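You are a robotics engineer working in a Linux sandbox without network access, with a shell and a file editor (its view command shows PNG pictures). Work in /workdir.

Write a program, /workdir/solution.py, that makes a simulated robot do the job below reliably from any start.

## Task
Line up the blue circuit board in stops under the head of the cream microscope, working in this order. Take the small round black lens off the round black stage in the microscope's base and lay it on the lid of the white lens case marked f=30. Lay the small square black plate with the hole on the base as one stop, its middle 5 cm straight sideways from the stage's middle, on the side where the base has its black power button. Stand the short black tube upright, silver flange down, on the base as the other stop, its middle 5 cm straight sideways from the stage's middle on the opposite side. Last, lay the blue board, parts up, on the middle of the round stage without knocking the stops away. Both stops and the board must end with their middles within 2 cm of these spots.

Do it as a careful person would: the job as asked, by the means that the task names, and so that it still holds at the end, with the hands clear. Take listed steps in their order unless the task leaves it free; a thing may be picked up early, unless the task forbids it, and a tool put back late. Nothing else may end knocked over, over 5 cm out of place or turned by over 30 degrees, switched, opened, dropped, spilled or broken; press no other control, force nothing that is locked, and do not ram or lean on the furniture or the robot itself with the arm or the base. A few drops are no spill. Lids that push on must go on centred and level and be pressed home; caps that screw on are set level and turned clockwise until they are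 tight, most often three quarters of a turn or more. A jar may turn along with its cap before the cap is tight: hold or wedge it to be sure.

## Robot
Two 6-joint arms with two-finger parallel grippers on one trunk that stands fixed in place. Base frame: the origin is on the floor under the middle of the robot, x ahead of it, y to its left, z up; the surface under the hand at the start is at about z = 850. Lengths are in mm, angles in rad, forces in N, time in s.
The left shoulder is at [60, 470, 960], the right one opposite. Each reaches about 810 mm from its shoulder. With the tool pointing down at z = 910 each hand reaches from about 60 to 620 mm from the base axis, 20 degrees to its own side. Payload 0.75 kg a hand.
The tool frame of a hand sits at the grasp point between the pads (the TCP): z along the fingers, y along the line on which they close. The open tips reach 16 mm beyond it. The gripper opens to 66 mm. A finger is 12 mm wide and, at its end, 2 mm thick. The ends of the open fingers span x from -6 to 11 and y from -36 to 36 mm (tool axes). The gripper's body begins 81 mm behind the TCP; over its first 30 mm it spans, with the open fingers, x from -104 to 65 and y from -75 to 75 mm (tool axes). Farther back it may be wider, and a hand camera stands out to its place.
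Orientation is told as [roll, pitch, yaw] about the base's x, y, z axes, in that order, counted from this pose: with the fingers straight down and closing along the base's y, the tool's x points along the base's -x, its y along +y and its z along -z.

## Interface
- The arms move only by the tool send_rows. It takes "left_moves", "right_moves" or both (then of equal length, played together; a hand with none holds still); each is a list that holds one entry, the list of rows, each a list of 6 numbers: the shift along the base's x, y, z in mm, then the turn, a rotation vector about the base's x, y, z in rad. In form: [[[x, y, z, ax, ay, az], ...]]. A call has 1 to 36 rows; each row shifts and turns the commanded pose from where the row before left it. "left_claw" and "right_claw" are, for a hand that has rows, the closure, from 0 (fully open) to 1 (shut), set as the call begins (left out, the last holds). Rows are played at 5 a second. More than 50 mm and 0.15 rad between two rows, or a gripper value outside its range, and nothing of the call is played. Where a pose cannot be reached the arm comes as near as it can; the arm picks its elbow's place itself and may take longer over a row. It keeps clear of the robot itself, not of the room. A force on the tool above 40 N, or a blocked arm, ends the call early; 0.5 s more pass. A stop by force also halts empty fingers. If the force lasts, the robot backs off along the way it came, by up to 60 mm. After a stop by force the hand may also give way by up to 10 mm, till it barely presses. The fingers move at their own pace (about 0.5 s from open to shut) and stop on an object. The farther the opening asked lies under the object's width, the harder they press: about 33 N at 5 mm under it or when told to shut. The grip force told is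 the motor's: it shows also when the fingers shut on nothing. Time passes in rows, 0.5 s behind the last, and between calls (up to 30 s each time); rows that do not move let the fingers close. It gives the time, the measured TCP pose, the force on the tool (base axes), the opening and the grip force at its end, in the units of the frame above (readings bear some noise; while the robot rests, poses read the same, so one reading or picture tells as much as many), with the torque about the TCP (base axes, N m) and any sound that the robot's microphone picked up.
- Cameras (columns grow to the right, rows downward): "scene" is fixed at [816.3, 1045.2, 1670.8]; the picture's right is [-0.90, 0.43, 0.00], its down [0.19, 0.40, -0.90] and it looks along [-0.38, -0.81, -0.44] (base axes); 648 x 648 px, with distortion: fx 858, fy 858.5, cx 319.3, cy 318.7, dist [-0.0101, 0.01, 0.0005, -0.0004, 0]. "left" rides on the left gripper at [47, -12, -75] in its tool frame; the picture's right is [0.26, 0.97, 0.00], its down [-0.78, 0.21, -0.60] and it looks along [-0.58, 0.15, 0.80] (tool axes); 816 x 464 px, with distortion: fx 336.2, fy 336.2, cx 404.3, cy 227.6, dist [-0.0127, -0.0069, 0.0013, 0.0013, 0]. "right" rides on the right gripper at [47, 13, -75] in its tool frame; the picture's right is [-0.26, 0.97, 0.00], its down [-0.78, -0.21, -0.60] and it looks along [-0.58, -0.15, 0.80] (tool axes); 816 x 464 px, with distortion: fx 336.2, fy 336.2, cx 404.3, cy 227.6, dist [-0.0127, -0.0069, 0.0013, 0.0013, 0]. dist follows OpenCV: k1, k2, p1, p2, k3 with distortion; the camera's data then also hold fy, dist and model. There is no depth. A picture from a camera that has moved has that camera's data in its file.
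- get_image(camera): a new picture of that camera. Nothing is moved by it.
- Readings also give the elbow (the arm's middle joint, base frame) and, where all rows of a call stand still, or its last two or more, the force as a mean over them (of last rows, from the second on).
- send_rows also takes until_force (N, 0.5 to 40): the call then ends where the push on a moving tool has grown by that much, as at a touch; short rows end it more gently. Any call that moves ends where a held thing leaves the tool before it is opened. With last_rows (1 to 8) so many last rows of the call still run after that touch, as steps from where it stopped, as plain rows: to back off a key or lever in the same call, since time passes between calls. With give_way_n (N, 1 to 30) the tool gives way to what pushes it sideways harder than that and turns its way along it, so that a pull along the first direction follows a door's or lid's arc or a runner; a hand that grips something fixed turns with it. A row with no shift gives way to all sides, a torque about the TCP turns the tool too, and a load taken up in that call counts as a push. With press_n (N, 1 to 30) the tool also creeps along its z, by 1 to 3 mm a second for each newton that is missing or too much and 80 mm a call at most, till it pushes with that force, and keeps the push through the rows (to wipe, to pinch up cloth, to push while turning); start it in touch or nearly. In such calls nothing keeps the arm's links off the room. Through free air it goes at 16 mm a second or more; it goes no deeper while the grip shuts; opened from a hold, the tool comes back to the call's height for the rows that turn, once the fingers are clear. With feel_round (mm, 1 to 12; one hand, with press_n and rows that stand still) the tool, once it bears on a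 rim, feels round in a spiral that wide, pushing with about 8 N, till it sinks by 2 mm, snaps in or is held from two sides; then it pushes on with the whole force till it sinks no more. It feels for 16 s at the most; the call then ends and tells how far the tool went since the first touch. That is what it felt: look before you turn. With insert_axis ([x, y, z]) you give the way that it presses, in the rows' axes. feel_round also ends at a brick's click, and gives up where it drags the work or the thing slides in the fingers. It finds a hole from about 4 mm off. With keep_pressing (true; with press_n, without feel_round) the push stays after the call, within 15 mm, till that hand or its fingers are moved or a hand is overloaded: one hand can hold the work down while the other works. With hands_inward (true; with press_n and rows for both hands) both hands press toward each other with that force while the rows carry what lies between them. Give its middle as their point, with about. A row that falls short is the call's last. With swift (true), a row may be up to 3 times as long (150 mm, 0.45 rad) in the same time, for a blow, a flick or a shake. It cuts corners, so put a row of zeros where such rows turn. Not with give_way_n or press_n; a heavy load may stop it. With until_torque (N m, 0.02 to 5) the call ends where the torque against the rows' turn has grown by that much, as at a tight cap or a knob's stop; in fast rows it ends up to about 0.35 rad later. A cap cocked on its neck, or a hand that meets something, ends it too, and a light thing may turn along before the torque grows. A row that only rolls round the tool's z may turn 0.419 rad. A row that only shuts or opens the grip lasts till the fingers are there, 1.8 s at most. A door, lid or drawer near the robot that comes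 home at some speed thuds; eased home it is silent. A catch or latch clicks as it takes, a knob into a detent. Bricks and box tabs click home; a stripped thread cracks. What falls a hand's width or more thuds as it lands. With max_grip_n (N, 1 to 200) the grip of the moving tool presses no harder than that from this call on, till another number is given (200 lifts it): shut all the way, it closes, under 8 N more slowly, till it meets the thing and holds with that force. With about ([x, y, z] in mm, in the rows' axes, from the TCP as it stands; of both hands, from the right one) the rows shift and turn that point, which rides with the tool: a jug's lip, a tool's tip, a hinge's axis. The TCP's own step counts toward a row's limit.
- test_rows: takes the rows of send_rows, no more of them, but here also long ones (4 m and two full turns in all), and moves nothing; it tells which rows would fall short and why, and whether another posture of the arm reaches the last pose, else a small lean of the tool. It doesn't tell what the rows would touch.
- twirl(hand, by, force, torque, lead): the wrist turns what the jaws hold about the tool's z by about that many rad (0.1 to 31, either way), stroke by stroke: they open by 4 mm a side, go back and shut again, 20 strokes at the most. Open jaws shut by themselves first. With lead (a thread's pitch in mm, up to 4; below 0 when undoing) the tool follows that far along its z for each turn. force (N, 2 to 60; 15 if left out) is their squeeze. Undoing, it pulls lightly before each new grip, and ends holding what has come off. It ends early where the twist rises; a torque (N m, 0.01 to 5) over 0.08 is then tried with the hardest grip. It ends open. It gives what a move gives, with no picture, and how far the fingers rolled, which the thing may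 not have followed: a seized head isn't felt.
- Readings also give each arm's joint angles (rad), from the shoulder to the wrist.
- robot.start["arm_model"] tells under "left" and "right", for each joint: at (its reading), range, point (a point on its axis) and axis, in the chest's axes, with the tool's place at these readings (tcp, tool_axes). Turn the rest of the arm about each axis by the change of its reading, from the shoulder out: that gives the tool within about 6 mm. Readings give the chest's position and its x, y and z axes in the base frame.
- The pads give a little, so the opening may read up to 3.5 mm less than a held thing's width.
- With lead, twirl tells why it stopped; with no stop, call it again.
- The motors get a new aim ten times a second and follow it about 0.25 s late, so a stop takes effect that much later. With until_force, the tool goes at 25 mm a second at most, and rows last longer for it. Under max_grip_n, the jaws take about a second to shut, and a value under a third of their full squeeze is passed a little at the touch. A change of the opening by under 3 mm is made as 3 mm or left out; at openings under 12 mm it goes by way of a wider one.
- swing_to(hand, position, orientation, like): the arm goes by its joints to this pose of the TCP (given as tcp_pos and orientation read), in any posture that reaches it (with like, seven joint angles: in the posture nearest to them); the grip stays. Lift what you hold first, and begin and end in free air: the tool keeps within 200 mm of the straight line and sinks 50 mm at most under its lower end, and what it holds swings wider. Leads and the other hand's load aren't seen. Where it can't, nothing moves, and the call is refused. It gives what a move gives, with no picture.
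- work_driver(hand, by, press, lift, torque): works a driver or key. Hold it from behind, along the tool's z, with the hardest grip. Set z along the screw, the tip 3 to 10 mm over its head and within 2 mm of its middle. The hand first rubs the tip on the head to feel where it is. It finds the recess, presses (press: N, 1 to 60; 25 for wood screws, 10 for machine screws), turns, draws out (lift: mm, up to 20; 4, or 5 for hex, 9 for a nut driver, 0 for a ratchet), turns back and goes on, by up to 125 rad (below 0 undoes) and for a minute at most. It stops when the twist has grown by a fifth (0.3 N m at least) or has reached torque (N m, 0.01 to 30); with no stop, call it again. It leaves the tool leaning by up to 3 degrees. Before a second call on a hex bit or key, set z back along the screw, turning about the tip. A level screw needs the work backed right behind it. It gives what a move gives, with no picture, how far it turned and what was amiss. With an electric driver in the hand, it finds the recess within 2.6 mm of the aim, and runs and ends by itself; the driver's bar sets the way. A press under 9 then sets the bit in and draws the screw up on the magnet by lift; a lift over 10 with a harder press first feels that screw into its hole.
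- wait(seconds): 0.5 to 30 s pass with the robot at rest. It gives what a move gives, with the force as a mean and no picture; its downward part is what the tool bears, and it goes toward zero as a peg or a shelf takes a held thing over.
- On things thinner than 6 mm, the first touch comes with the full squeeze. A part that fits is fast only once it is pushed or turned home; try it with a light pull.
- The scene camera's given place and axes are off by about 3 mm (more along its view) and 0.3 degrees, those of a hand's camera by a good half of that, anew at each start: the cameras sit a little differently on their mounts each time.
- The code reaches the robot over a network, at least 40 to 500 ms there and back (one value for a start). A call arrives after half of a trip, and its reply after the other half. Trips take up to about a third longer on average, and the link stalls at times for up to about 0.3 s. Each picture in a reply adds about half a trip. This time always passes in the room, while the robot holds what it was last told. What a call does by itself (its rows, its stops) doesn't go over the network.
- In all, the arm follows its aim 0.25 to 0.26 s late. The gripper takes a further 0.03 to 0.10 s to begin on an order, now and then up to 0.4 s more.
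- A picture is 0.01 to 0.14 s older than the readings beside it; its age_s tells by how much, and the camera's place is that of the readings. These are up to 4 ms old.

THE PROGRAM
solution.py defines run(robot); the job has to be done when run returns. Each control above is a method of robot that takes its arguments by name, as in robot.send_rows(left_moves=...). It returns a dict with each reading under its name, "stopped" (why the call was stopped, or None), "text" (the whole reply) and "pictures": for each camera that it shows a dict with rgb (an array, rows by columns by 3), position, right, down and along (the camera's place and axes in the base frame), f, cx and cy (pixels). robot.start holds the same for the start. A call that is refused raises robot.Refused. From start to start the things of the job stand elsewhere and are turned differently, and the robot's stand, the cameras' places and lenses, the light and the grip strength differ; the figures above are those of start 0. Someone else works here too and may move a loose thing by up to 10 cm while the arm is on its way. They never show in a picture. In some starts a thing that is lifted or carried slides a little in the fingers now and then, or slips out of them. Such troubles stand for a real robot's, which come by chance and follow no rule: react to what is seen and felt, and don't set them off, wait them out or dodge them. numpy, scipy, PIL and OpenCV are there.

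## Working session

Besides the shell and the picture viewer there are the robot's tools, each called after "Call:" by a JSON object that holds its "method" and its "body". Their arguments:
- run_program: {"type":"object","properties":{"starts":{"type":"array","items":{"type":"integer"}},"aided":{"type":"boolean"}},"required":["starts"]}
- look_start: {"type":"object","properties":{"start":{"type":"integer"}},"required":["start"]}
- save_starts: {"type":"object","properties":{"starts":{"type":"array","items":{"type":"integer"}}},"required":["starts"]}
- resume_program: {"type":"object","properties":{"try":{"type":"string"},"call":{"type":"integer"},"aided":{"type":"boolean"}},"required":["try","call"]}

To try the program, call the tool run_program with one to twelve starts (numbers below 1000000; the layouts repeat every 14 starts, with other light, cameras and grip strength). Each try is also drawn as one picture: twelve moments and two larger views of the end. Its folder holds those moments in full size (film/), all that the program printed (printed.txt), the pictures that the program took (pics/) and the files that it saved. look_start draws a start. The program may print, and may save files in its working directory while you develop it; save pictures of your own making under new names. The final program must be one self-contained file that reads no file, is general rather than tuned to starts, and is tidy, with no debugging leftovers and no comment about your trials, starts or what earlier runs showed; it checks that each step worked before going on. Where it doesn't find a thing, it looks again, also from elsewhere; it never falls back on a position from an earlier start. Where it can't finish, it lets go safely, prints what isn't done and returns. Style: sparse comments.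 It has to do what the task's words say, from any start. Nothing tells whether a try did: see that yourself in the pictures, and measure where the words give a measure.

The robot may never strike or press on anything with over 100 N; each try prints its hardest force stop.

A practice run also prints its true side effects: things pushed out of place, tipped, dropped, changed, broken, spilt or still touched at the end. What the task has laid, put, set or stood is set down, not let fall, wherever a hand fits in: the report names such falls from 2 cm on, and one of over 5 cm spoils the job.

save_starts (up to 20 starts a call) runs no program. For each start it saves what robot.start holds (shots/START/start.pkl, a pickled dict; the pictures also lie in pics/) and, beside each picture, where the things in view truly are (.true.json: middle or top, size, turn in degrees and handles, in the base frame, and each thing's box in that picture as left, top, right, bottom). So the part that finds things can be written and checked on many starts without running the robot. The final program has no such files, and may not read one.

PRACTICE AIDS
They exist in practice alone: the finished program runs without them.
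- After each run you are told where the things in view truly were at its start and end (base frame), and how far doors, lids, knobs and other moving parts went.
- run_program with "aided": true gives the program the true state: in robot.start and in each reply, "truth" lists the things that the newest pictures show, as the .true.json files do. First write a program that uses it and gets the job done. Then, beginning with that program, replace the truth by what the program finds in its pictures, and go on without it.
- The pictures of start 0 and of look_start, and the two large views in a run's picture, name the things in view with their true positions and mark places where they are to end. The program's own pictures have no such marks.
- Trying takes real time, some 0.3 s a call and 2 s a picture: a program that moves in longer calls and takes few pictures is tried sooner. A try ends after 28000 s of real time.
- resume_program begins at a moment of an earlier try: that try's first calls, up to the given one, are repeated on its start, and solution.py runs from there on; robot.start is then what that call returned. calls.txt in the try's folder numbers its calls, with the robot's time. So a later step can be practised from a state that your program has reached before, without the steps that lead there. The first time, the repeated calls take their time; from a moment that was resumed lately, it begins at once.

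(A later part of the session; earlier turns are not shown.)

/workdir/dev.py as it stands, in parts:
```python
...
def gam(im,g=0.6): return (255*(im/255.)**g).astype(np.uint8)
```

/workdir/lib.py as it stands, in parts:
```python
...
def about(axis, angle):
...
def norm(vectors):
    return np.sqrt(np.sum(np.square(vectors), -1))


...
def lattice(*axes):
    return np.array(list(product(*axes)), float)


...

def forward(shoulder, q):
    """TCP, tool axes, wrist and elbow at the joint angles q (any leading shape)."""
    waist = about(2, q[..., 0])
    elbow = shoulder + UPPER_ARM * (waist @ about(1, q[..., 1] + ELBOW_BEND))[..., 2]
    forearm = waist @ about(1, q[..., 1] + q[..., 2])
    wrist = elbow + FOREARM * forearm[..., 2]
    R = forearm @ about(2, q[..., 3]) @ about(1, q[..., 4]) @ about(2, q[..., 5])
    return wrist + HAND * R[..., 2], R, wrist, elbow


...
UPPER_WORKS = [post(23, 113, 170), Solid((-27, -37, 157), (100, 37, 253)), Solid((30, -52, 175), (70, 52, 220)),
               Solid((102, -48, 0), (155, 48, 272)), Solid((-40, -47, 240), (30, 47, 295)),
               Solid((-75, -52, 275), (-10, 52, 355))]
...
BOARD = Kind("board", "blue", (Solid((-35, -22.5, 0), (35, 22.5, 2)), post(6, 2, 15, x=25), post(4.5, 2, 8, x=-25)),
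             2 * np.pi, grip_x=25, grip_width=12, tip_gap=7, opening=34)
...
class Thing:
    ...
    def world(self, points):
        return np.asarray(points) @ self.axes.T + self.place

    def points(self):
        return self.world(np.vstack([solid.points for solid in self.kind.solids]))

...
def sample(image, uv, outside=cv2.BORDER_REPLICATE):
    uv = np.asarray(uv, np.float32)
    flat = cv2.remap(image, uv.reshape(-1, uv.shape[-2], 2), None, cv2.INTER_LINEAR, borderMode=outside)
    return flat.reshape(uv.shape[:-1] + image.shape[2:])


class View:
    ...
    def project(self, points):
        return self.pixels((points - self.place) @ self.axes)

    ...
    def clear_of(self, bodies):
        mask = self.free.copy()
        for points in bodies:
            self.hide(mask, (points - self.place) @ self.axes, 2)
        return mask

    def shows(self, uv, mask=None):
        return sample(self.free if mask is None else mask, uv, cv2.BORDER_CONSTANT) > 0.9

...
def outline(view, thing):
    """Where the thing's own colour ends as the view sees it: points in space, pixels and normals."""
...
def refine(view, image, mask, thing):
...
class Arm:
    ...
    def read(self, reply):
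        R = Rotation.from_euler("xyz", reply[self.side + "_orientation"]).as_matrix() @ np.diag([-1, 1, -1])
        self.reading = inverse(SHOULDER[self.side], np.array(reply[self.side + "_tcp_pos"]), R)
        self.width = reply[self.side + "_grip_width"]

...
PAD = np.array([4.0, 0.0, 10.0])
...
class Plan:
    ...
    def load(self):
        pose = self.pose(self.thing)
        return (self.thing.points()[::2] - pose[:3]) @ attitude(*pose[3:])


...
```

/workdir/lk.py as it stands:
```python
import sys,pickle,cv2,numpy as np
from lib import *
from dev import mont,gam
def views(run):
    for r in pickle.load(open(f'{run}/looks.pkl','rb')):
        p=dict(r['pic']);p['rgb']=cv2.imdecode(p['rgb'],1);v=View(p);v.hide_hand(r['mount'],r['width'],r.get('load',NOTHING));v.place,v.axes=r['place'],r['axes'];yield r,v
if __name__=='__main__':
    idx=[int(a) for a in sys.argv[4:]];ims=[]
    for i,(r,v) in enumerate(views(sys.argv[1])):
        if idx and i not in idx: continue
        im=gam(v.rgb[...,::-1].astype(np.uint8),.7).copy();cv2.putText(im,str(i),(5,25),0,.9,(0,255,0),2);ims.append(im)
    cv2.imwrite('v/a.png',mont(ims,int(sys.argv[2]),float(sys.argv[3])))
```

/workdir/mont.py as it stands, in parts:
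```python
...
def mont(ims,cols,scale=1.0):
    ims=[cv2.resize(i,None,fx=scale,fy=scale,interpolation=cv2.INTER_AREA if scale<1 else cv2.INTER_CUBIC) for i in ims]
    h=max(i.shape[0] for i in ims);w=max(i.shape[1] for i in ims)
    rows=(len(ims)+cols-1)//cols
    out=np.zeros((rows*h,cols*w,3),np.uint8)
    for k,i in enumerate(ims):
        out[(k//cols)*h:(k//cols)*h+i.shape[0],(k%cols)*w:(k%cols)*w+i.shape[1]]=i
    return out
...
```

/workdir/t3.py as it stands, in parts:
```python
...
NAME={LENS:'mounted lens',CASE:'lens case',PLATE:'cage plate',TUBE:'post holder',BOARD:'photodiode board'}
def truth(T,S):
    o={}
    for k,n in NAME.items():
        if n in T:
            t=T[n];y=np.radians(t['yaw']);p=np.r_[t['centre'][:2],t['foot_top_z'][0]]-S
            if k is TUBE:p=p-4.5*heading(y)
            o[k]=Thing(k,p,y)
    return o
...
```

Call:
{"method": "run_program", "body": {"starts": [2,3,4,6,8,9,11,12,13], "aided": true}}

```text
start 2: the program ran to its end; ended at 240 s after 94 calls; force stops 0; side effects: none; picture: runs/010_start2/film.png
truly, at the start (base frame, mm): mounted lens middle [500.0, -550.0, 918.0], turned -180.0 degrees; lens case middle [423.0, -307.0, 861.0], turned 154.0 degrees; cage plate middle [427.0, -408.0, 854.0], turned 36.0 degrees; microscope stage top [500.0, -550.0, 912.0], turned -90.0 degrees; post holder middle [301.0, -746.0, 869.0], turned 148.0 degrees; photodiode board middle [278.0, -822.0, 858.0], turned -180.0 degrees; microscope head middle [526.0, -550.0, 1120.0], slid to 23.8 (shut 0.0, open 24.0); microscope zoom knob middle [550.0, -502.0, 1110.0], turned to 0.0 degrees (shut 0.0, open 120.0); stereo microscope power button middle [397.0, -480.0, 878.0], slid to -0.0 (shut 0.0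, open 2.0); stereo microscope middle [530.0, -550.0, 1016.0], turned -90.0 degrees; microscope focus knob middle [630.0, -587.0, 1000.0], turned to 297.3 degrees (shut 0.0, open 300.0); parts box middle [575.0, -340.0, 864.0], turned -92.0 degrees; plastic wrapping film middle [397.0, -132.0, 853.0], its own corners [[509.0, 0.0, 858.0], [270.0, -25.0, 850.0], [307.0, -264.0, 856.0], [496.0, -244.0, 850.0]], 92% lying open; hand power meter power button middle [752.0, -385.0, 1191.0], slid to -0.0 (shut 0.0, open 2.0); cleaning swab middle [671.0, -310.0, 856.0], turned -88.0 degrees
truly, at the end (base frame, mm): mounted lens middle [424.0, -309.0, 878.0], turned 180.0 degrees; lens case middle [423.0, -307.0, 861.0], turned 154.0 degrees; cage plate middle [500.0, -500.0, 916.0], turned 0.0 degrees; microscope stage top [500.0, -550.0, 912.0], turned -90.0 degrees; post holder middle [495.0, -600.0, 931.0], turned 179.0 degrees; photodiode board middle [500.0, -551.0, 920.0], turned 172.0 degrees; microscope head middle [526.0, -550.0, 1120.0], slid to 23.8 (shut 0.0, open 24.0); stereo microscope power button middle [397.0, -480.0, 878.0], slid to -0.0 (shut 0.0, open 2.0); microscope zoom knob middle [550.0, -502.0, 1110.0], turned to 0.0 degrees (shut 0.0, open 120.0); stereo microscope middle [530.0, -550.0, 1016.0], turned -90.0 degrees; microscope focus knob middle [630.0, -587.0, 1000.0], turned to 297.2 degrees (shut 0.0, open 300.0)
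truly, parts that move: microscope head slides from 0 (shut) to 24 (open) mm: 23.8 at the start, 23.8 to 23.8 on the way, 23.8 at the end; microscope zoom knob turns from 0 (shut) to 120 (open) degrees: 0 at the start, 0 to 0 on the way, 0 at the end; stereo microscope power button slides from 0 (shut) to 2 (open) mm: -0 at the start, -0 to -0 on the way, -0 at the end; microscope focus knob turns from 0 (shut) to 300 (open) degrees: 297.3 at the start, 297.2 to 297.3 on the way, 297.2 at the end; hand power meter power button slides from 0 (shut) to 2 (open) mm: -0 at the start, -0 to -0 on the way, -0 at the end; fusion splicer power button slides from 0 (shut) to 2 (open) mm: -0 at the start, -0 to -0 on the way, -0 at the end
The lens is on its case and the board lies between the stops.
calls 94 looks 27 t 239 cpu 18 miss 2 bad 2

start 3: the program ran to its end; ended at 333 s after 138 calls; force stops 0; side effects: none; picture: runs/010_start3/film.png
truly, at the start (base frame, mm): mounted lens middle [550.0, -100.0, 918.0], turned 180.0 degrees; lens case middle [499.0, 66.0, 861.0], turned 71.0 degrees; cage plate middle [349.0, 95.0, 854.0], turned 147.0 degrees; microscope stage top [550.0, -100.0, 912.0], turned -90.0 degrees; post holder middle [361.0, -83.0, 869.0], turned -58.0 degrees; photodiode board middle [379.0, -359.0, 858.0], turned 180.0 degrees; stereo microscope power button middle [447.0, -30.0, 878.0], slid to -0.0 (shut 0.0, open 2.0); microscope head middle [576.0, -100.0, 1120.0], slid to 23.8 (shut 0.0, open 24.0); stereo microscope middle [580.0, -100.0, 1016.0], turned -90.0 degrees; plastic wrapping film middle [447.0, 318.0, 853.0], its own corners [[559.0, 450.0, 858.0], [321.0, 425.0, 850.0], [357.0, 186.0, 856.0],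 [546.0, 206.0, 850.0]], 92% lying open; parts box middle [625.0, 110.0, 864.0], turned -92.0 degrees; microscope focus knob middle [680.0, -138.0, 1000.0], turned to 297.3 degrees (shut 0.0, open 300.0); fibre holder middle [590.0, -360.0, 858.0], turned 180.0 degrees
truly, at the end (base frame, mm): mounted lens middle [498.0, 67.0, 878.0], turned -180.0 degrees; lens case middle [499.0, 66.0, 861.0], turned 71.0 degrees; cage plate middle [550.0, -48.0, 916.0], turned 180.0 degrees; microscope stage top [550.0, -100.0, 912.0], turned -90.0 degrees; post holder middle [554.0, -154.0, 931.0], turned -26.0 degrees; photodiode board middle [549.0, -102.0, 920.0], turned 172.0 degrees; plastic wrapping film middle [447.0, 318.0, 853.0], its own corners [[559.0, 450.0, 858.0], [321.0, 425.0, 850.0], [357.0, 186.0, 856.0], [546.0, 206.0, 850.0]], 92% lying open; fusion splicer power button middle [563.0, -640.0, 958.0], slid to -0.0 (shut 0.0, open 2.0)
truly, parts that move: stereo microscope power button slides from 0 (shut) to 2 (open) mm: -0 at the start, -0 to -0 on the way, -0 at the end; microscope head slides from 0 (shut) to 24 (open) mm: 23.8 at the start, 23.8 to 23.8 on the way, 23.8 at the end; microscope focus knob turns from 0 (shut) to 300 (open) degrees: 297.3 at the start, 297.2 to 297.3 on the way, 297.2 at the end; fusion splicer power button slides from 0 (shut) to 2 (open) mm: -0 at the start, -0 to -0 on the way, -0 at the end; hand power meter power button slides from 0 (shut) to 2 (open) mm: -0 at the start, -0 to -0 on the way, -0 at the end
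Trying again: the right arm was stopped: stopped in row 29 (right hand): the held thing left the tool; the commanded pose is now the measured one
The lens is on its case and the board lies between the stops.
calls 138 looks 36 t 333 cpu 21 miss 0 bad 3

start 4: the program ran to its end; ended at 226 s after 89 calls; force stops 0; side effects: none; picture: runs/010_start4/film.png
truly, at the start (base frame, mm): mounted lens middle [550.0, 100.0, 918.0], turned -180.0 degrees; lens case middle [481.0, 334.0, 861.0], turned -132.0 degrees; cage plate middle [359.0, 90.0, 854.0], turned -142.0 degrees; microscope stage top [550.0, 100.0, 912.0], turned -90.0 degrees; post holder middle [283.0, 122.0, 869.0], turned 159.0 degrees; photodiode board middle [450.0, -46.0, 858.0], turned -180.0 degrees; stereo microscope power button middle [447.0, 170.0, 878.0], slid to -0.0 (shut 0.0, open 2.0); microscope head middle [576.0, 100.0, 1120.0], slid to 23.8 (shut 0.0, open 24.0); plastic wrapping film middle [447.0, 518.0, 853.0], its own corners [[559.0, 650.0, 858.0], [320.0, 625.0, 850.0], [357.0, 386.0, 856.0], [546.0, 406.0, 850.0]], 92% lying open; parts box middle [625.0, 310.0, 864.0], turned -92.0 degrees; stereo microscope middle [580.0, 100.0, 1016.0], turned -90.0 degrees; microscope focus knob middle [680.0, 63.0, 1000.0], turned to 297.3 degrees (shut 0.0, open 300.0); fibre holder middle [590.0, -160.0, 858.0], turned 180.0 degrees; cleaning swab middle [721.0, 340.0, 856.0], turned -88.0 degrees; swab tray middle [732.0, 340.0, 881.0], turned -90.0 degrees; cleaning swab middle [743.0, 340.0, 856.0], turned -90.0 degrees
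truly, at the end (base frame, mm): mounted lens middle [479.0, 333.0, 878.0], turned 180.0 degrees; lens case middle [481.0, 334.0, 861.0], turned -132.0 degrees; cage plate middle [551.0, 153.0, 916.0], turned -180.0 degrees; microscope stage top [550.0, 100.0, 912.0], turned -90.0 degrees; post holder middle [545.0, 48.0, 931.0], turned -179.0 degrees; photodiode board middle [550.0, 100.0, 920.0], turned 180.0 degrees; plastic wrapping film middle [447.0, 518.0, 853.0], its own corners [[559.0, 650.0, 858.0], [320.0, 625.0, 850.0], [357.0, 386.0, 856.0], [546.0, 406.0, 850.0]], 92% lying open; fusion splicer power button middle [563.0, -440.0, 958.0], slid to -0.0 (shut 0.0, open 2.0); splicer wind cover middle [603.0, -570.0, 986.0], turned to -0.0 degrees (shut 0.0, open 100.0); fusion splicer splice button middle [563.0, -655.0, 958.0], slid to -0.0 (shut 0.0, open 2.0); fusion splicer heat button middle [563.0, -700.0, 958.0], slid to -0.0 (shut 0.0, open 2.0)
truly, parts that move: stereo microscope power button slides from 0 (shut) to 2 (open) mm: -0 at the start, -0 to -0 on the way, -0 at the end; microscope head slides from 0 (shut) to 24 (open) mm: 23.8 at the start, 23.8 to 23.8 on the way, 23.8 at the end; microscope focus knob turns from 0 (shut) to 300 (open) degrees: 297.3 at the start, 297.2 to 297.3 on the way, 297.2 at the end; fusion splicer power button slides from 0 (shut) to 2 (open) mm: -0 at the start, -0 to -0 on the way, -0 at the end; splicer wind cover turns from 0 (shut) to 100 (open) degrees: -0 at the start, -0 to -0 on the way, -0 at the end; fusion splicer splice button slides from 0 (shut) to 2 (open) mm: -0 at the start, -0 to -0 on the way, -0 at the end; fusion splicer heat button slides from 0 (shut) to 2 (open) mm: -0 at the start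, -0 to -0 on the way, -0 at the end
The lens is on its case and the board lies between the stops.
calls 89 looks 24 t 226 cpu 13 miss 0 bad 3

start 6: the program ran to its end; ended at 281 s after 115 calls; force stops 0; side effects: scope board on the floor; picture: runs/010_start6/film.png
truly, at the start (base frame, mm): mounted lens middle [700.0, -550.0, 918.0], turned -180.0 degrees; lens case middle [531.0, -434.0, 861.0], turned -107.0 degrees; cage plate middle [453.0, -372.0, 854.0], turned 110.0 degrees; microscope stage top [700.0, -550.0, 912.0], turned -90.0 degrees; post holder middle [462.0, -524.0, 869.0], turned 113.0 degrees; photodiode board middle [463.0, -718.0, 858.0], turned -180.0 degrees; stereo microscope power button middle [597.0, -480.0, 878.0], slid to -0.0 (shut 0.0, open 2.0)
truly, at the end (base frame, mm): mounted lens middle [530.0, -434.0, 878.0], turned -176.0 degrees; lens case middle [531.0, -434.0, 861.0], turned -107.0 degrees; cage plate middle [700.0, -497.0, 916.0], turned 165.0 degrees; microscope stage top [700.0, -550.0, 912.0], turned -90.0 degrees; post holder middle [703.0, -602.0, 931.0], turned -8.0 degrees; stereo microscope power button middle [597.0, -480.0, 878.0], slid to -0.0 (shut 0.0, open 2.0)
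truly, parts that move: stereo microscope power button slides from 0 (shut) to 2 (open) mm: -0 at the start, -0 to -0 on the way, -0 at the end; microscope head slides from 0 (shut) to 24 (open) mm: 23.8 at the start, 23.8 to 23.8 on the way, 23.8 at the end; microscope zoom knob turns from 0 (shut) to 120 (open) degrees: 0 at the start, 0 to 0 on the way, 0 at the end; microscope focus knob turns from 0 (shut) to 300 (open) degrees: 297.3 at the start, 297.2 to 297.3 on the way, 297.2 at the end; hand power meter power button slides from 0 (shut) to 2 (open) mm: -0 at the start, -0 to -0 on the way, -0 at the end
Trying again: the right arm was stopped: stopped in row 17 (right hand): the held thing left the tool; the commanded pose is now the measured one
Did not find all that is needed to move the board.
Not done: the board is not in its place.
calls 115 looks 34 t 281 cpu 20 miss 1 bad 2

start 8: the program ran to its end; ended at 246 s after 94 calls; force stops 0; side effects: none; picture: runs/010_start8/film.png
truly, at the start (base frame, mm): mounted lens middle [600.0, -450.0, 918.0], turned -180.0 degrees; lens case middle [338.0, -219.0, 861.0], turned 160.0 degrees; cage plate middle [371.0, -470.0, 854.0], turned -82.0 degrees; microscope stage top [600.0, -450.0, 912.0], turned -90.0 degrees; post holder middle [402.0, -536.0, 869.0], turned -134.0 degrees; photodiode board middle [456.0, -705.0, 858.0], turned -180.0 degrees; microscope head middle [626.0, -450.0, 1120.0], slid to 23.8 (shut 0.0, open 24.0); stereo microscope power button middle [497.0, -380.0, 878.0], slid to -0.0 (shut 0.0, open 2.0); microscope zoom knob middle [650.0, -402.0, 1110.0], turned to 0.0 degrees (shut 0.0, open 120.0); stereo microscope middle [630.0, -450.0, 1016.0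], turned -90.0 degrees; microscope focus knob middle [730.0, -487.0, 1000.0], turned to 297.3 degrees (shut 0.0, open 300.0)
truly, at the end (base frame, mm): mounted lens middle [338.0, -217.0, 878.0], turned -180.0 degrees; lens case middle [338.0, -219.0, 861.0], turned 160.0 degrees; cage plate middle [601.0, -398.0, 916.0], turned 0.0 degrees; microscope stage top [600.0, -450.0, 912.0], turned -90.0 degrees; post holder middle [596.0, -507.0, 931.0], turned -135.0 degrees; photodiode board middle [597.0, -452.0, 920.0], turned 179.0 degrees; stereo microscope power button middle [497.0, -380.0, 878.0], slid to -0.0 (shut 0.0, open 2.0); microscope head middle [626.0, -450.0, 1120.0], slid to 23.8 (shut 0.0, open 24.0); microscope zoom knob middle [650.0, -402.0, 1110.0], turned to 0.0 degrees (shut 0.0, open 120.0)
truly, parts that move: microscope head slides from 0 (shut) to 24 (open) mm: 23.8 at the start, 23.8 to 23.8 on the way, 23.8 at the end; stereo microscope power button slides from 0 (shut) to 2 (open) mm: -0 at the start, -0 to -0 on the way, -0 at the end; microscope zoom knob turns from 0 (shut) to 120 (open) degrees: 0 at the start, 0 to 0 on the way, 0 at the end; microscope focus knob turns from 0 (shut) to 300 (open) degrees: 297.3 at the start, 297.3 to 297.3 on the way, 297.3 at the end; fusion splicer power button slides from 0 (shut) to 2 (open) mm: -0 at the start, -0 to -0 on the way, -0 at the end
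The lens is on its case and the board lies between the stops.
calls 94 looks 24 t 246 cpu 13 miss 1 bad 1

start 9: the program ran to its end; ended at 288 s after 127 calls; force stops 0; side effects: none; picture: runs/010_start9/film.png
truly, at the start (base frame, mm): mounted lens middle [550.0, 0.0, 918.0], turned 180.0 degrees; lens case middle [433.0, 187.0, 861.0], turned 56.0 degrees; cage plate middle [328.0, 71.0, 854.0], turned -78.0 degrees; microscope stage top [550.0, 0.0, 912.0], turned -90.0 degrees; post holder middle [368.0, -171.0, 869.0], turned 24.0 degrees; photodiode board middle [469.0, -169.0, 858.0], turned 180.0 degrees; stereo microscope power button middle [447.0, 70.0, 878.0], slid to -0.0 (shut 0.0, open 2.0); microscope head middle [576.0, 0.0, 1120.0], slid to 23.8 (shut 0.0, open 24.0); microscope zoom knob middle [600.0, 47.0, 1110.0], turned to 0.0 degrees (shut 0.0, open 120.0); stereo microscope middle [580.0, 0.0, 1016.0], turned -90.0 degrees; plastic wrapping film middle [447.0, 418.0, 853.0], its own corners [[559.0, 550.0, 858.0], [321.0, 525.0, 850.0], [357.0, 286.0, 856.0], [546.0, 306.0, 850.0]], 92% lying open; fibre holder middle [590.0, -260.0, 858.0], turned 180.0 degrees; microscope focus knob middle [680.0, -38.0, 1000.0], turned to 297.3 degrees (shut 0.0, open 300.0); parts box middle [625.0, 210.0, 864.0], turned -92.0 degrees
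truly, at the end (base frame, mm): mounted lens middle [432.0, 186.0, 878.0], turned -170.0 degrees; lens case middle [433.0, 187.0, 861.0], turned 56.0 degrees; cage plate middle [551.0, 51.0, 916.0], turned -90.0 degrees; microscope stage top [550.0, 0.0, 912.0], turned -90.0 degrees; photodiode board middle [557.0, -5.0, 920.0], turned 176.0 degrees; plastic wrapping film middle [447.0, 418.0, 853.0], its own corners [[559.0, 550.0, 858.0], [321.0, 525.0, 850.0], [357.0, 286.0, 856.0], [546.0, 306.0, 850.0]], 92% lying open; fusion splicer power button middle [563.0, -540.0, 958.0], slid to -0.0 (shut 0.0, open 2.0)
truly, parts that move: stereo microscope power button slides from 0 (shut) to 2 (open) mm: -0 at the start, -0 to -0 on the way, -0 at the end; microscope head slides from 0 (shut) to 24 (open) mm: 23.8 at the start, 23.8 to 23.8 on the way, 23.8 at the end; microscope zoom knob turns from 0 (shut) to 120 (open) degrees: 0 at the start, 0 to 0 on the way, 0 at the end; microscope focus knob turns from 0 (shut) to 300 (open) degrees: 297.3 at the start, 297.2 to 297.3 on the way, 297.2 at the end; fusion splicer power button slides from 0 (shut) to 2 (open) mm: -0 at the start, -0 to -0 on the way, -0 at the end; splicer wind cover turns from 0 (shut) to 100 (open) degrees: -0 at the start, -0 to -0 on the way, -0 at the end
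Trying again: the right arm was stopped: stopped in row 18 (right hand): the held thing left the tool; the commanded pose is now the measured one
The lens is on its case and the board lies between the stops.
calls 127 looks 35 t 288 cpu 19 miss 1 bad 2

start 11: the program ran to its end; ended at 210 s after 91 calls; force stops 0; side effects: none; picture: runs/010_start11/film.png
truly, at the start (base frame, mm): mounted lens middle [500.0, -50.0, 918.0], turned -180.0 degrees; lens case middle [274.0, 87.0, 861.0], turned 150.0 degrees; cage plate middle [323.0, -32.0, 854.0], turned -14.0 degrees; microscope stage top [500.0, -50.0, 912.0], turned -90.0 degrees; post holder middle [255.0, -6.0, 869.0], turned 85.0 degrees; photodiode board middle [316.0, -193.0, 858.0], turned -180.0 degrees; stereo microscope power button middle [397.0, 20.0, 878.0], slid to -0.0 (shut 0.0, open 2.0); microscope head middle [526.0, -50.0, 1120.0], slid to 23.8 (shut 0.0, open 24.0); stereo microscope middle [530.0, -50.0, 1016.0], turned -90.0 degrees; parts box middle [575.0, 160.0, 864.0], turned -92.0 degrees; microscope focus knob middle [630.0, -87.0, 1000.0], turned to 297.3 degrees (shut 0.0, open 300.0); fibre holder middle [540.0, -310.0, 858.0], turned 180.0 degrees; plastic wrapping film middle [397.0, 368.0, 853.0], its own corners [[509.0, 500.0, 858.0], [270.0, 475.0, 850.0], [307.0, 236.0, 856.0], [496.0, 256.0, 850.0]], 92% lying open; fibre holder middle [540.0, -420.0, 858.0], turned 180.0 degrees; cleaning swab middle [649.0, 190.0, 856.0], turned -91.0 degrees
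truly, at the end (base frame, mm): mounted lens middle [276.0, 88.0, 878.0], turned 175.0 degrees; lens case middle [274.0, 87.0, 861.0], turned 150.0 degrees; cage plate middle [501.0, 1.0, 916.0], turned 0.0 degrees; microscope stage top [500.0, -50.0, 912.0], turned -90.0 degrees; post holder middle [504.0, -100.0, 931.0], turned 24.0 degrees; photodiode board middle [499.0, -46.0, 920.0], turned 179.0 degrees; fusion splicer power button middle [513.0, -590.0, 958.0], slid to -0.0 (shut 0.0, open 2.0); plastic wrapping film middle [397.0, 368.0, 853.0], its own corners [[509.0, 500.0, 858.0], [270.0, 475.0, 850.0], [307.0, 236.0, 856.0], [496.0, 256.0, 850.0]], 92% lying open; fibre holder middle [540.0, -420.0, 858.0], turned 180.0 degrees; splicer wind cover middle [553.0, -720.0, 986.0], turned to -0.0 degrees (shut 0.0, open 100.0); fibre holder middle [540.0, -310.0, 858.0], turned 180.0 degrees
truly, parts that move: stereo microscope power button slides from 0 (shut) to 2 (open) mm: -0 at the start, -0 to -0 on the way, -0 at the end; microscope head slides from 0 (shut) to 24 (open) mm: 23.8 at the start, 23.8 to 23.8 on the way, 23.8 at the end; microscope focus knob turns from 0 (shut) to 300 (open) degrees: 297.3 at the start, 297.2 to 297.3 on the way, 297.2 at the end; fusion splicer power button slides from 0 (shut) to 2 (open) mm: -0 at the start, -0 to -0 on the way, -0 at the end; splicer wind cover turns from 0 (shut) to 100 (open) degrees: -0 at the start, -0 to -0 on the way, -0 at the end
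The lens is on its case and the board lies between the stops.
calls 91 looks 25 t 210 cpu 15 miss 2 bad 3

start 12: the program ran to its end; ended at 238 s after 96 calls; force stops 0; side effects: none; picture: runs/010_start12/film.png
truly, at the start (base frame, mm): mounted lens middle [550.0, 600.0, 918.0], turned -180.0 degrees; lens case middle [349.0, 798.0, 861.0], turned -92.0 degrees; cage plate middle [422.0, 769.0, 854.0], turned -51.0 degrees; microscope stage top [550.0, 600.0, 912.0], turned -90.0 degrees; post holder middle [351.0, 476.0, 869.0], turned -164.0 degrees; photodiode board middle [337.0, 400.0, 858.0], turned -180.0 degrees; hex driver middle [369.0, -362.0, 861.0], turned -120.0 degrees; fusion splicer heat button middle [563.0, -200.0, 958.0], slid to -0.0 (shut 0.0, open 2.0); microscope head middle [576.0, 600.0, 1120.0], slid to 23.8 (shut 0.0, open 24.0); fusion splicer splice button middle [563.0, -155.0, 958.0], slid to -0.0 (shut 0.0, open 2.0); fibre holder middle [590.0, 340.0, 858.0], turned 180.0 degrees; microscope zoom knob middle [600.0, 648.0, 1110.0], turned to 0.0 degrees (shut 0.0, open 120.0); fibre holder middle [590.0, 230.0, 858.0], turned 180.0 degrees; stereo microscope power button middle [447.0, 670.0, 878.0], slid to -0.0 (shut 0.0, open 2.0); sleeve oven lid middle [693.0, -155.0, 971.0], turned to -0.0 degrees (shut 0.0, open 100.0); fusion splicer power button middle [563.0, 60.0, 958.0], slid to -0.0 (shut 0.0, open 2.0)
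truly, at the end (base frame, mm): mounted lens middle [347.0, 799.0, 878.0], turned 180.0 degrees; lens case middle [349.0, 798.0, 861.0], turned -92.0 degrees; cage plate middle [550.0, 652.0, 916.0], turned -5.0 degrees; microscope stage top [550.0, 600.0, 912.0], turned -90.0 degrees; post holder middle [545.0, 546.0, 931.0], turned -160.0 degrees; photodiode board middle [550.0, 599.0, 920.0], turned -179.0 degrees; hex driver middle [369.0, -362.0, 861.0], turned -120.0 degrees; microscope head middle [576.0, 600.0, 1120.0], slid to 23.8 (shut 0.0, open 24.0); stereo microscope power button middle [447.0, 670.0, 878.0], slid to -0.0 (shut 0.0, open 2.0); microscope zoom knob middle [600.0, 648.0, 1110.0], turned to 0.0 degrees (shut 0.0, open 120.0)
truly, parts that move: fusion splicer heat button slides from 0 (shut) to 2 (open) mm: -0 at the start, -0 to -0 on the way, -0 at the end; microscope head slides from 0 (shut) to 24 (open) mm: 23.8 at the start, 23.8 to 23.8 on the way, 23.8 at the end; fusion splicer splice button slides from 0 (shut) to 2 (open) mm: -0 at the start, -0 to -0 on the way, -0 at the end; microscope zoom knob turns from 0 (shut) to 120 (open) degrees: 0 at the start, 0 to 0 on the way, 0 at the end; stereo microscope power button slides from 0 (shut) to 2 (open) mm: -0 at the start, -0 to -0 on the way, -0 at the end; sleeve oven lid turns from 0 (shut) to 100 (open) degrees: -0 at the start, -0 to -0 on the way, -0 at the end; fusion splicer power button slides from 0 (shut) to 2 (open) mm: -0 at the start, -0 to -0 on the way, -0 at the end; microscope focus knob turns from 0 (shut) to 300 (open) degrees: 297.3 at the start, 297.3 to 297.3 on the way, 297.3 at the end
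The lens is on its case and the board lies between the stops.
calls 96 looks 26 t 238 cpu 17 miss 1 bad 1

start 13: the program ran to its end; ended at 175 s after 87 calls; force stops 0; side effects: none; picture: runs/010_start13/film.png
truly, at the start (base frame, mm): mounted lens middle [700.0, 350.0, 918.0], turned -180.0 degrees; lens case middle [536.0, 485.0, 861.0], turned 152.0 degrees; cage plate middle [480.0, 407.0, 854.0], turned 141.0 degrees; microscope stage top [700.0, 350.0, 912.0], turned -90.0 degrees; post holder middle [461.0, 180.0, 869.0], turned 165.0 degrees; photodiode board middle [632.0, 142.0, 858.0], turned -180.0 degrees; hex driver middle [519.0, -612.0, 861.0], turned -120.0 degrees; fusion splicer heat button middle [713.0, -450.0, 958.0], slid to -0.0 (shut 0.0, open 2.0); fusion splicer splice button middle [713.0, -405.0, 958.0], slid to -0.0 (shut 0.0, open 2.0); sleeved splice middle [710.0, -570.0, 853.0], turned -105.0 degrees; splicer wind cover middle [753.0, -320.0, 986.0], turned to -0.0 degrees (shut 0.0, open 100.0); sleeved splice middle [740.0, -590.0, 853.0], turned -85.0 degrees; fusion splicer power button middle [713.0, -190.0, 958.0], slid to -0.0 (shut 0.0, open 2.0); fusion splicer middle [785.0, -320.0, 947.0], turned -90.0 degrees
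truly, at the end (base frame, mm): mounted lens middle [537.0, 484.0, 878.0], turned -179.0 degrees; lens case middle [536.0, 485.0, 861.0], turned 152.0 degrees; cage plate middle [702.0, 403.0, 916.0], turned 95.0 degrees; microscope stage top [700.0, 350.0, 912.0], turned -90.0 degrees; post holder middle [695.0, 297.0, 931.0], turned -180.0 degrees; photodiode board middle [699.0, 351.0, 920.0], turned -176.0 degrees; hex driver middle [519.0, -612.0, 861.0], turned -120.0 degrees
truly, parts that move: fusion splicer heat button slides from 0 (shut) to 2 (open) mm: -0 at the start, -0 to -0 on the way, -0 at the end; fusion splicer splice button slides from 0 (shut) to 2 (open) mm: -0 at the start, -0 to -0 on the way, -0 at the end; splicer wind cover turns from 0 (shut) to 100 (open) degrees: -0 at the start, -0 to -0 on the way, -0 at the end; fusion splicer power button slides from 0 (shut) to 2 (open) mm: -0 at the start, -0 to -0 on the way, -0 at the end; stereo microscope power button slides from 0 (shut) to 2 (open) mm: -0 at the start, -0 to -0 on the way, -0 at the end; microscope head slides from 0 (shut) to 24 (open) mm: 23.8 at the start, 23.8 to 23.8 on the way, 23.8 at the end; microscope zoom knob turns from 0 (shut) to 120 (open) degrees: 0 at the start, 0 to 0 on the way, 0 at the end; microscope focus knob turns from 0 (shut) to 300 (open) degrees: 297.3 at the start, 297.3 to 297.3 on the way, 297.3 at the end
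The lens is on its case and the board lies between the stops.
calls 87 looks 25 t 175 cpu 12 miss 0 bad 1
```

```bash
cd /workdir && cat > ev.py <<'E'
import sys,pickle,numpy as np
np.set_printoptions(precision=0,suppress=True)
run=sys.argv[1];L=open(run+'/events.txt').read().split('\n');R=pickle.load(open(run+'/looks.pkl','rb'));a,b=int(sys.argv[2]),int(sys.argv[3])
N={'mounted lens':'lens','lens case':'case','cage plate':'plate','post holder':'tube','photodiode board':'board'}
for i,l in enumerate(L):
    if l.startswith(('STOP',)) or (l.startswith('TROUBLE') and not L[i-1].startswith('STOP')):
        print('\n'.join(x[:125] for x in L[max(i-a,0):i+b] if not x.startswith('TROUBLE the right arm was st') and not x.startswith('TROUBLE the left arm was st')));print('--')
last={}
for i,r in enumerate(R):
    for n,t in r['truth'].items():
        if n in N:
            p=np.array(t['centre'])-r['stage']['top']
            if n not in last or np.linalg.norm(p-last[n])>3: print(f"#{i} {N[n]} {p} y{t['yaw']:.0f} t{t.get('tilt',0):.0f}",end='; ') if n in last else 0
            last[n]=p
print()
E
for s in 3 6 9; do echo == $s; python3 ev.py runs/010_start$s 3 5; done
```

```text
== 3
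  go 104 t243 pace 4 miss [0.7 1.9 1.6] [ 0.2 -0.2 -0.2 -0.  -0.1 -0.1] F [2. 0. 5.] bend 2.52 w 34.0
  go 105 t245 pace 4 miss [ 0.7 -1.  -0.4] [-0.4  0.1  0.  -0.9 -0.2  0.6] F [ 1. -3.  2.] bend 2.52 w 34.0
  grip 106 0 -> 10.6 32.7
STOP 107 stopped in row 29 (right hand): the held thing left the tool; the commanded pose is now the measured one 
  grip 108 0 -> 0.0 25.9
  grip 109 34 -> 34.0 0.1
  go 110 t260 pace 10 miss [-0.4 -0.3 -4.5] [-0.1  0.5  0.4 -0.1 -0.5  0.1] F [ 3. -1. -9.] bend 2.34 w 34.0
--
#5 lens [-129.  153.   29.] y-180 t0; #6 lens [-53. 166. -21.] y-180 t0; #7 lens [-52. 167. -34.] y-180 t0; #12 plate [-159.  119.   25.] y175 t1; #13 plate [-160.  120.  -48.] y175 t0; #14 plate [-160.  119.  -58.] y175 t0; #17 plate [-70.  53.  25.] y180 t0; #18 plate [-7. 52. 12.] y180 t0; #19 plate [ 0. 52.  4.] y180 t0; #22 tube [-68. -54.  38.] y-27 t0; #23 tube [ -5. -54.  28.] y-26 t0; #24 tube [  4. -54.  19.] y-26 t0; #27 board [-218. -263.  -54.] y-133 t0; #30 board [-73.  -5.  28.] y171 t5; #31 board [-10.  -2.  19.] y171 t5; #32 board [-1. -2.  8.] y172 t0; 
== 6
  go 77 t169 pace 4 miss [ 0.   0.6 -0.4] [ 0.   0.1 -0.  -0.1  0.1 -0. ] F [0. 2. 5.] bend 1.75 w 34.0
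  grip 78 0 -> 10.3 33.3
  go 79 t174 pace 10 miss [-1.8  0.4 -1.9] [-0.  -0.1  0.4 -0.2 -0.3 -0. ] F [ 2. -1. -9.] bend 1.67 w 10.3
STOP 80 stopped in row 17 (right hand): the held thing left the tool; the commanded pose is now the measured one 
  grip 81 0 -> 0.0 25.9
  grip 82 34 -> 34.0 0.0
  go 83 t184 pace 10 miss [-0.8  0.4 -3.2] [-0.1  0.2  0.2  0.4  0.1 -0.9] F [ 3.  0. -9.] bend 1.43 w 34.0
--
#5 lens [-243.  151.   23.] y-176 t0; #6 lens [-171.  116.  -25.] y-176 t1; #7 lens [-170.  116.  -34.] y-176 t0; #10 plate [-69.  52.  28.] y165 t0; #11 plate [-8. 53. 15.] y165 t1; #12 plate [ 0. 53.  4.] y165 t0; #15 tube [-65. -54.  41.] y-7 t0; #16 tube [ -2. -52.  30.] y-7 t1; #17 tube [  3. -52.  19.] y-8 t0; #20 board [-520.  -58. -907.] y66 t171; 
== 9
  go 90 t200 pace 4 miss [-0.2  0.5  0.4] [ 0.1 -0.   0.  -0.2 -0.   0. ] F [2. 2. 6.] bend 1.83 w 34.0
  go 91 t202 pace 4 miss [-0.1 -0.   0.1] [-0.1 -0.1  0.2 -0.6 -0.3  0.5] F [2. 3. 7.] bend 1.83 w 33.8
  grip 92 0 -> 10.4 32.6
STOP 93 stopped in row 18 (right hand): the held thing left the tool; the commanded pose is now the measured one 
  grip 94 0 -> 0.0 25.9
  grip 95 34 -> 34.0 0.0
  go 96 t214 pace 10 miss [-1.   0.9 -2.1] [ 0.1  0.1  0.2  0.2 -0.3 -0.4] F [  1.   1. -10.] bend 1.71 w 34.0
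--
#11 lens [-194.  207.   28.] y-175 t0; #12 lens [-118.  188.  -22.] y-170 t1; #13 lens [-118.  186.  -34.] y-170 t0; #16 plate [-70.  52.  21.] y-90 t2; #17 plate [-8. 51. 11.] y-90 t2; #18 plate [ 1. 51.  4.] y-90 t0; #21 tube [-67. -51.  38.] y16 t1; #22 tube [ -4. -51.  30.] y16 t0; #23 tube [  5. -50.  19.] y16 t0; #26 board [-126. -220.  -54.] y-132 t0; #29 board [-70.  -2.  29.] y174 t0; #30 board [-7.  0. 20.] y175 t0; #31 board [ 7. -5.  8.] y176 t0; 
```

View /workdir/runs/010_start6/film.png

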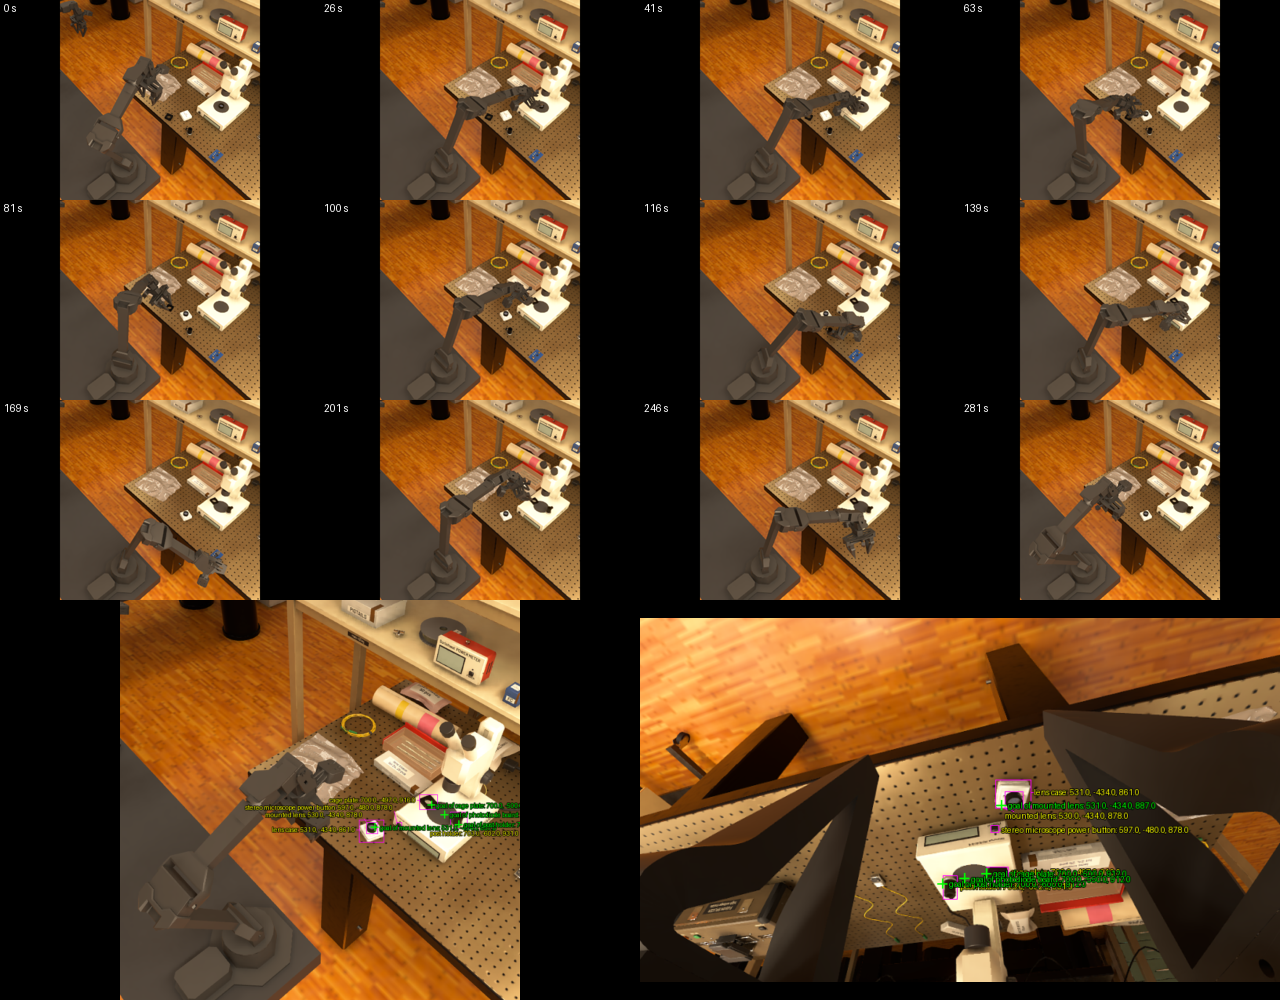

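```bash
cd /workdir && cat > m7.py <<'E'
from lk import *
from t3 import truth
np.set_printoptions(precision=1,suppress=True)
ims=[]
for run,idx in [('010_start9',[25,29]),('010_start3',[26,30]),('010_start6',[19]),('010_start4',[20])]:
    for i,(r,v) in enumerate(views('runs/'+run)):
        if i in idx:
            T=truth(r['truth'],np.array(r['stage']['top']));t=T[BOARD];c=v.project(t.world([10,0,5])).astype(int);im=gam(v.rgb[...,::-1].astype(np.uint8),.7)
            im=cv2.resize(cv2.getRectSubPix(im,(200,200),tuple(map(float,c))),None,fx=2.5,fy=2.5,interpolation=cv2.INTER_CUBIC);cv2.putText(im,f'{run} {i}',(5,25),0,.8,(0,255,0),2);ims.append(im)
cv2.imwrite('v/a.png',mont(ims,3,1))
# slides: height of the held thing against the hand
import glob
N={'mounted lens':'lens','cage plate':'plate','post holder':'tube','photodiode board':'board'}
for run in sorted(glob.glob('runs/009*')+glob.glob('runs/010*')):
    o=run[9:]
    for r in pickle.load(open(run+'/looks.pkl','rb')):
        if len(r['load']):
            p,R,_,_=forward(r['shoulder'],r['joints']);L=p+r['load']@R.T
            for n,t in r['truth'].items():
                if n in N and norm(np.array(t['centre'])-r['stage']['top']-L.mean(0))<25:o+=f" {N[n][0]}{t['foot_top_z'][0]-912-L[:,2].min():.0f}"+(f"/{t['tilt']:.0f}" if t['tilt']>2 else '')
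    print(o)
E
python3 m7.py
```

```text
start0 l1 l1 p-1 p-0 t1 t1 b0 b-0
start1 l1 l1 p1 p0 t-0 t1 b-1 b-5/5
start10 l-0 l-4 p1 p1 t1 t0 t0 t1 b0 b1
start7 l2 l1 p0 p0 t0 t1 b0 b-0
start11 l-3 l-2 p0 p1 t0 t0 b1 b1
start12 l-0 l-0 p0 p0 t0 t0 b1 b1
start13 l-0 l-0 p-0 p0 t0 t0 b0 b1
start2 l-0 l-0 p0 p0 t1 t1 b0 b1
start3 l1 l1 p-2 p-2 p-2 p-2 t-2 t-2 b-5/5 b-4/5
start4 l1 l0 p1 p2 t1 t1 b0 b-0
start6 l-1 l-2 p1 p-0 t0 t-0
start8 l1 l1 p-0 p-1 t-1 t-0 b0 b-0
start9 l2 l1 p-5 p-5 t-0 t-0 b1 b-0
```

View /workdir/v/a.png

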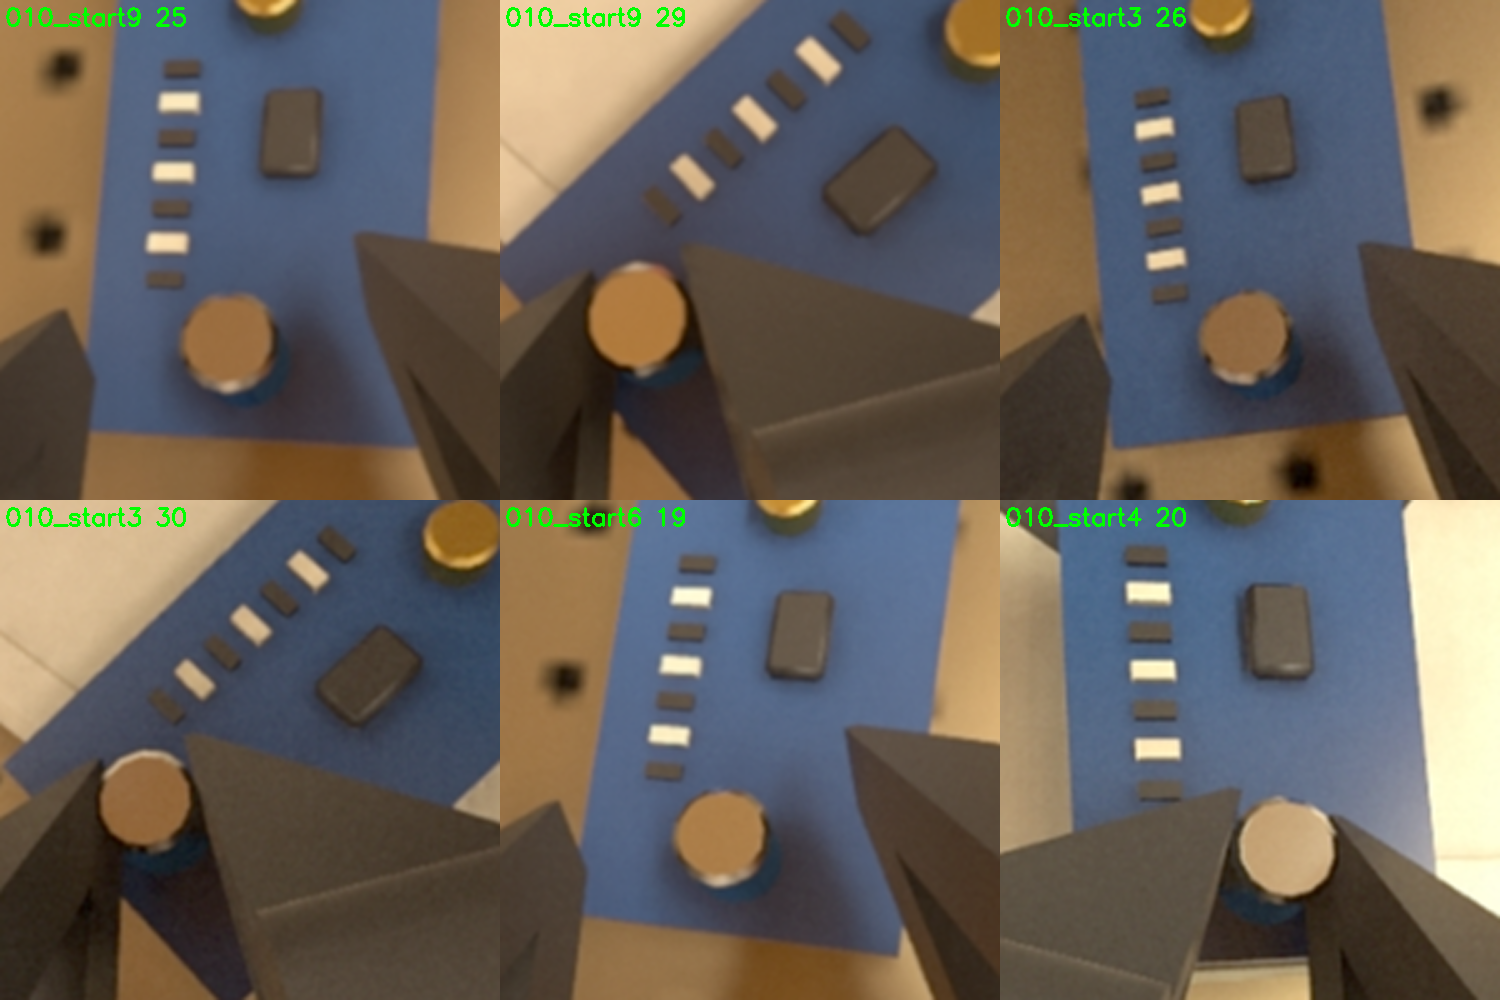

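```bash
cd /workdir && cat > m8.py <<'E'
from lk import *
from t3 import truth,NAME
import glob
np.set_printoptions(precision=1,suppress=True)
for run in sorted(glob.glob('runs/009*')+glob.glob('runs/010*')):
    o=run[9:]
    for r in pickle.load(open(run+'/looks.pkl','rb')):
        if len(r['load']):
            p,R,_,_=forward(r['shoulder'],r['joints']);az=np.arctan2(R[0,1],-R[1,1]);T=truth(r['truth'],np.array(r['stage']['top']))
            for k,t in T.items():
                if k.grip_width and len(r['load'])==len(t.points()[::2]) and norm(t.place-p)<45:
                    L=p+r['load']@R.T;c=np.array(r['truth'][NAME[k]]['centre'])-r['stage']['top'];g=t.world([k.grip_x,0,0]);d=(g-p-R@PAD)@about(2,az);d[2]=c[2]-k.height/2-(k is BOARD)-L[:,2].min()
                    if abs(d[2])>1.8 or abs(d[0])>2.5:o+=f" {k.name[0]}{d}t{r['truth'][NAME[k]]['tilt']:.0f} w{r['width']}"
    print(o)
# triangulate the can's and the post's tops
A={'can':[],'post':[]};ims=[]
for run in sorted(glob.glob('runs/009*')+glob.glob('runs/010*')):
    for r,v in views(run):
        T=truth(r['truth'],np.array(r['stage']['top']))
        if BOARD in T and not len(r['load']) and r['width']>60 and norm(T[BOARD].place-v.place)<260 and len(ims)<40:
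            m=v.clear_of([u.points for u in UPPER_WORKS]);t=T[BOARD];im=v.unlike['blue'];t=refine(v,im,m,t)
            if v.shows(outline(v,t)[1],m).mean()>.95 and t.place[2]<-1:
                ims.append((v,t))
print(len(ims));out=[]
for z in (2,6,8,10,13,15,17):
    P=lattice(np.arange(-40,40,.2),np.arange(-25,25,.2),[z]).reshape(400,250,3)
    out.append(np.median([sample(v.rgb,v.project(t.world(P))) for v,t in ims],0)[...,::-1].astype(np.uint8).copy());cv2.putText(out[-1],str(z),(5,25),0,.8,(0,255,0),2)
cv2.imwrite('v/a.png',gam(mont(out,7,1),.7))
E
python3 m8.py
```

```text
start0
start1
start10 l[ 1.8  0.1 -3.2]t1 w28.2
start7 l[ 2.9 -0.5  2. ]t1 w28.5 l[ 3.4 -0.4  1.4]t0 w28.1
start11 l[-1.1  0.4 -2.2]t0 w28.3
start12
start13
start2
start3 p[ 0.6 -0.2 -1.9]t1 w38.9
start4 p[-0.   0.4  2.1]t1 w38.9
start6
start8 l[-0.5 -0.4  1.8]t1 w28.2
start9 p[-0.2  0.  -4. ]t2 w38.8 p[ 1.1 -0.6 -4.5]t2 w38.8
13
```

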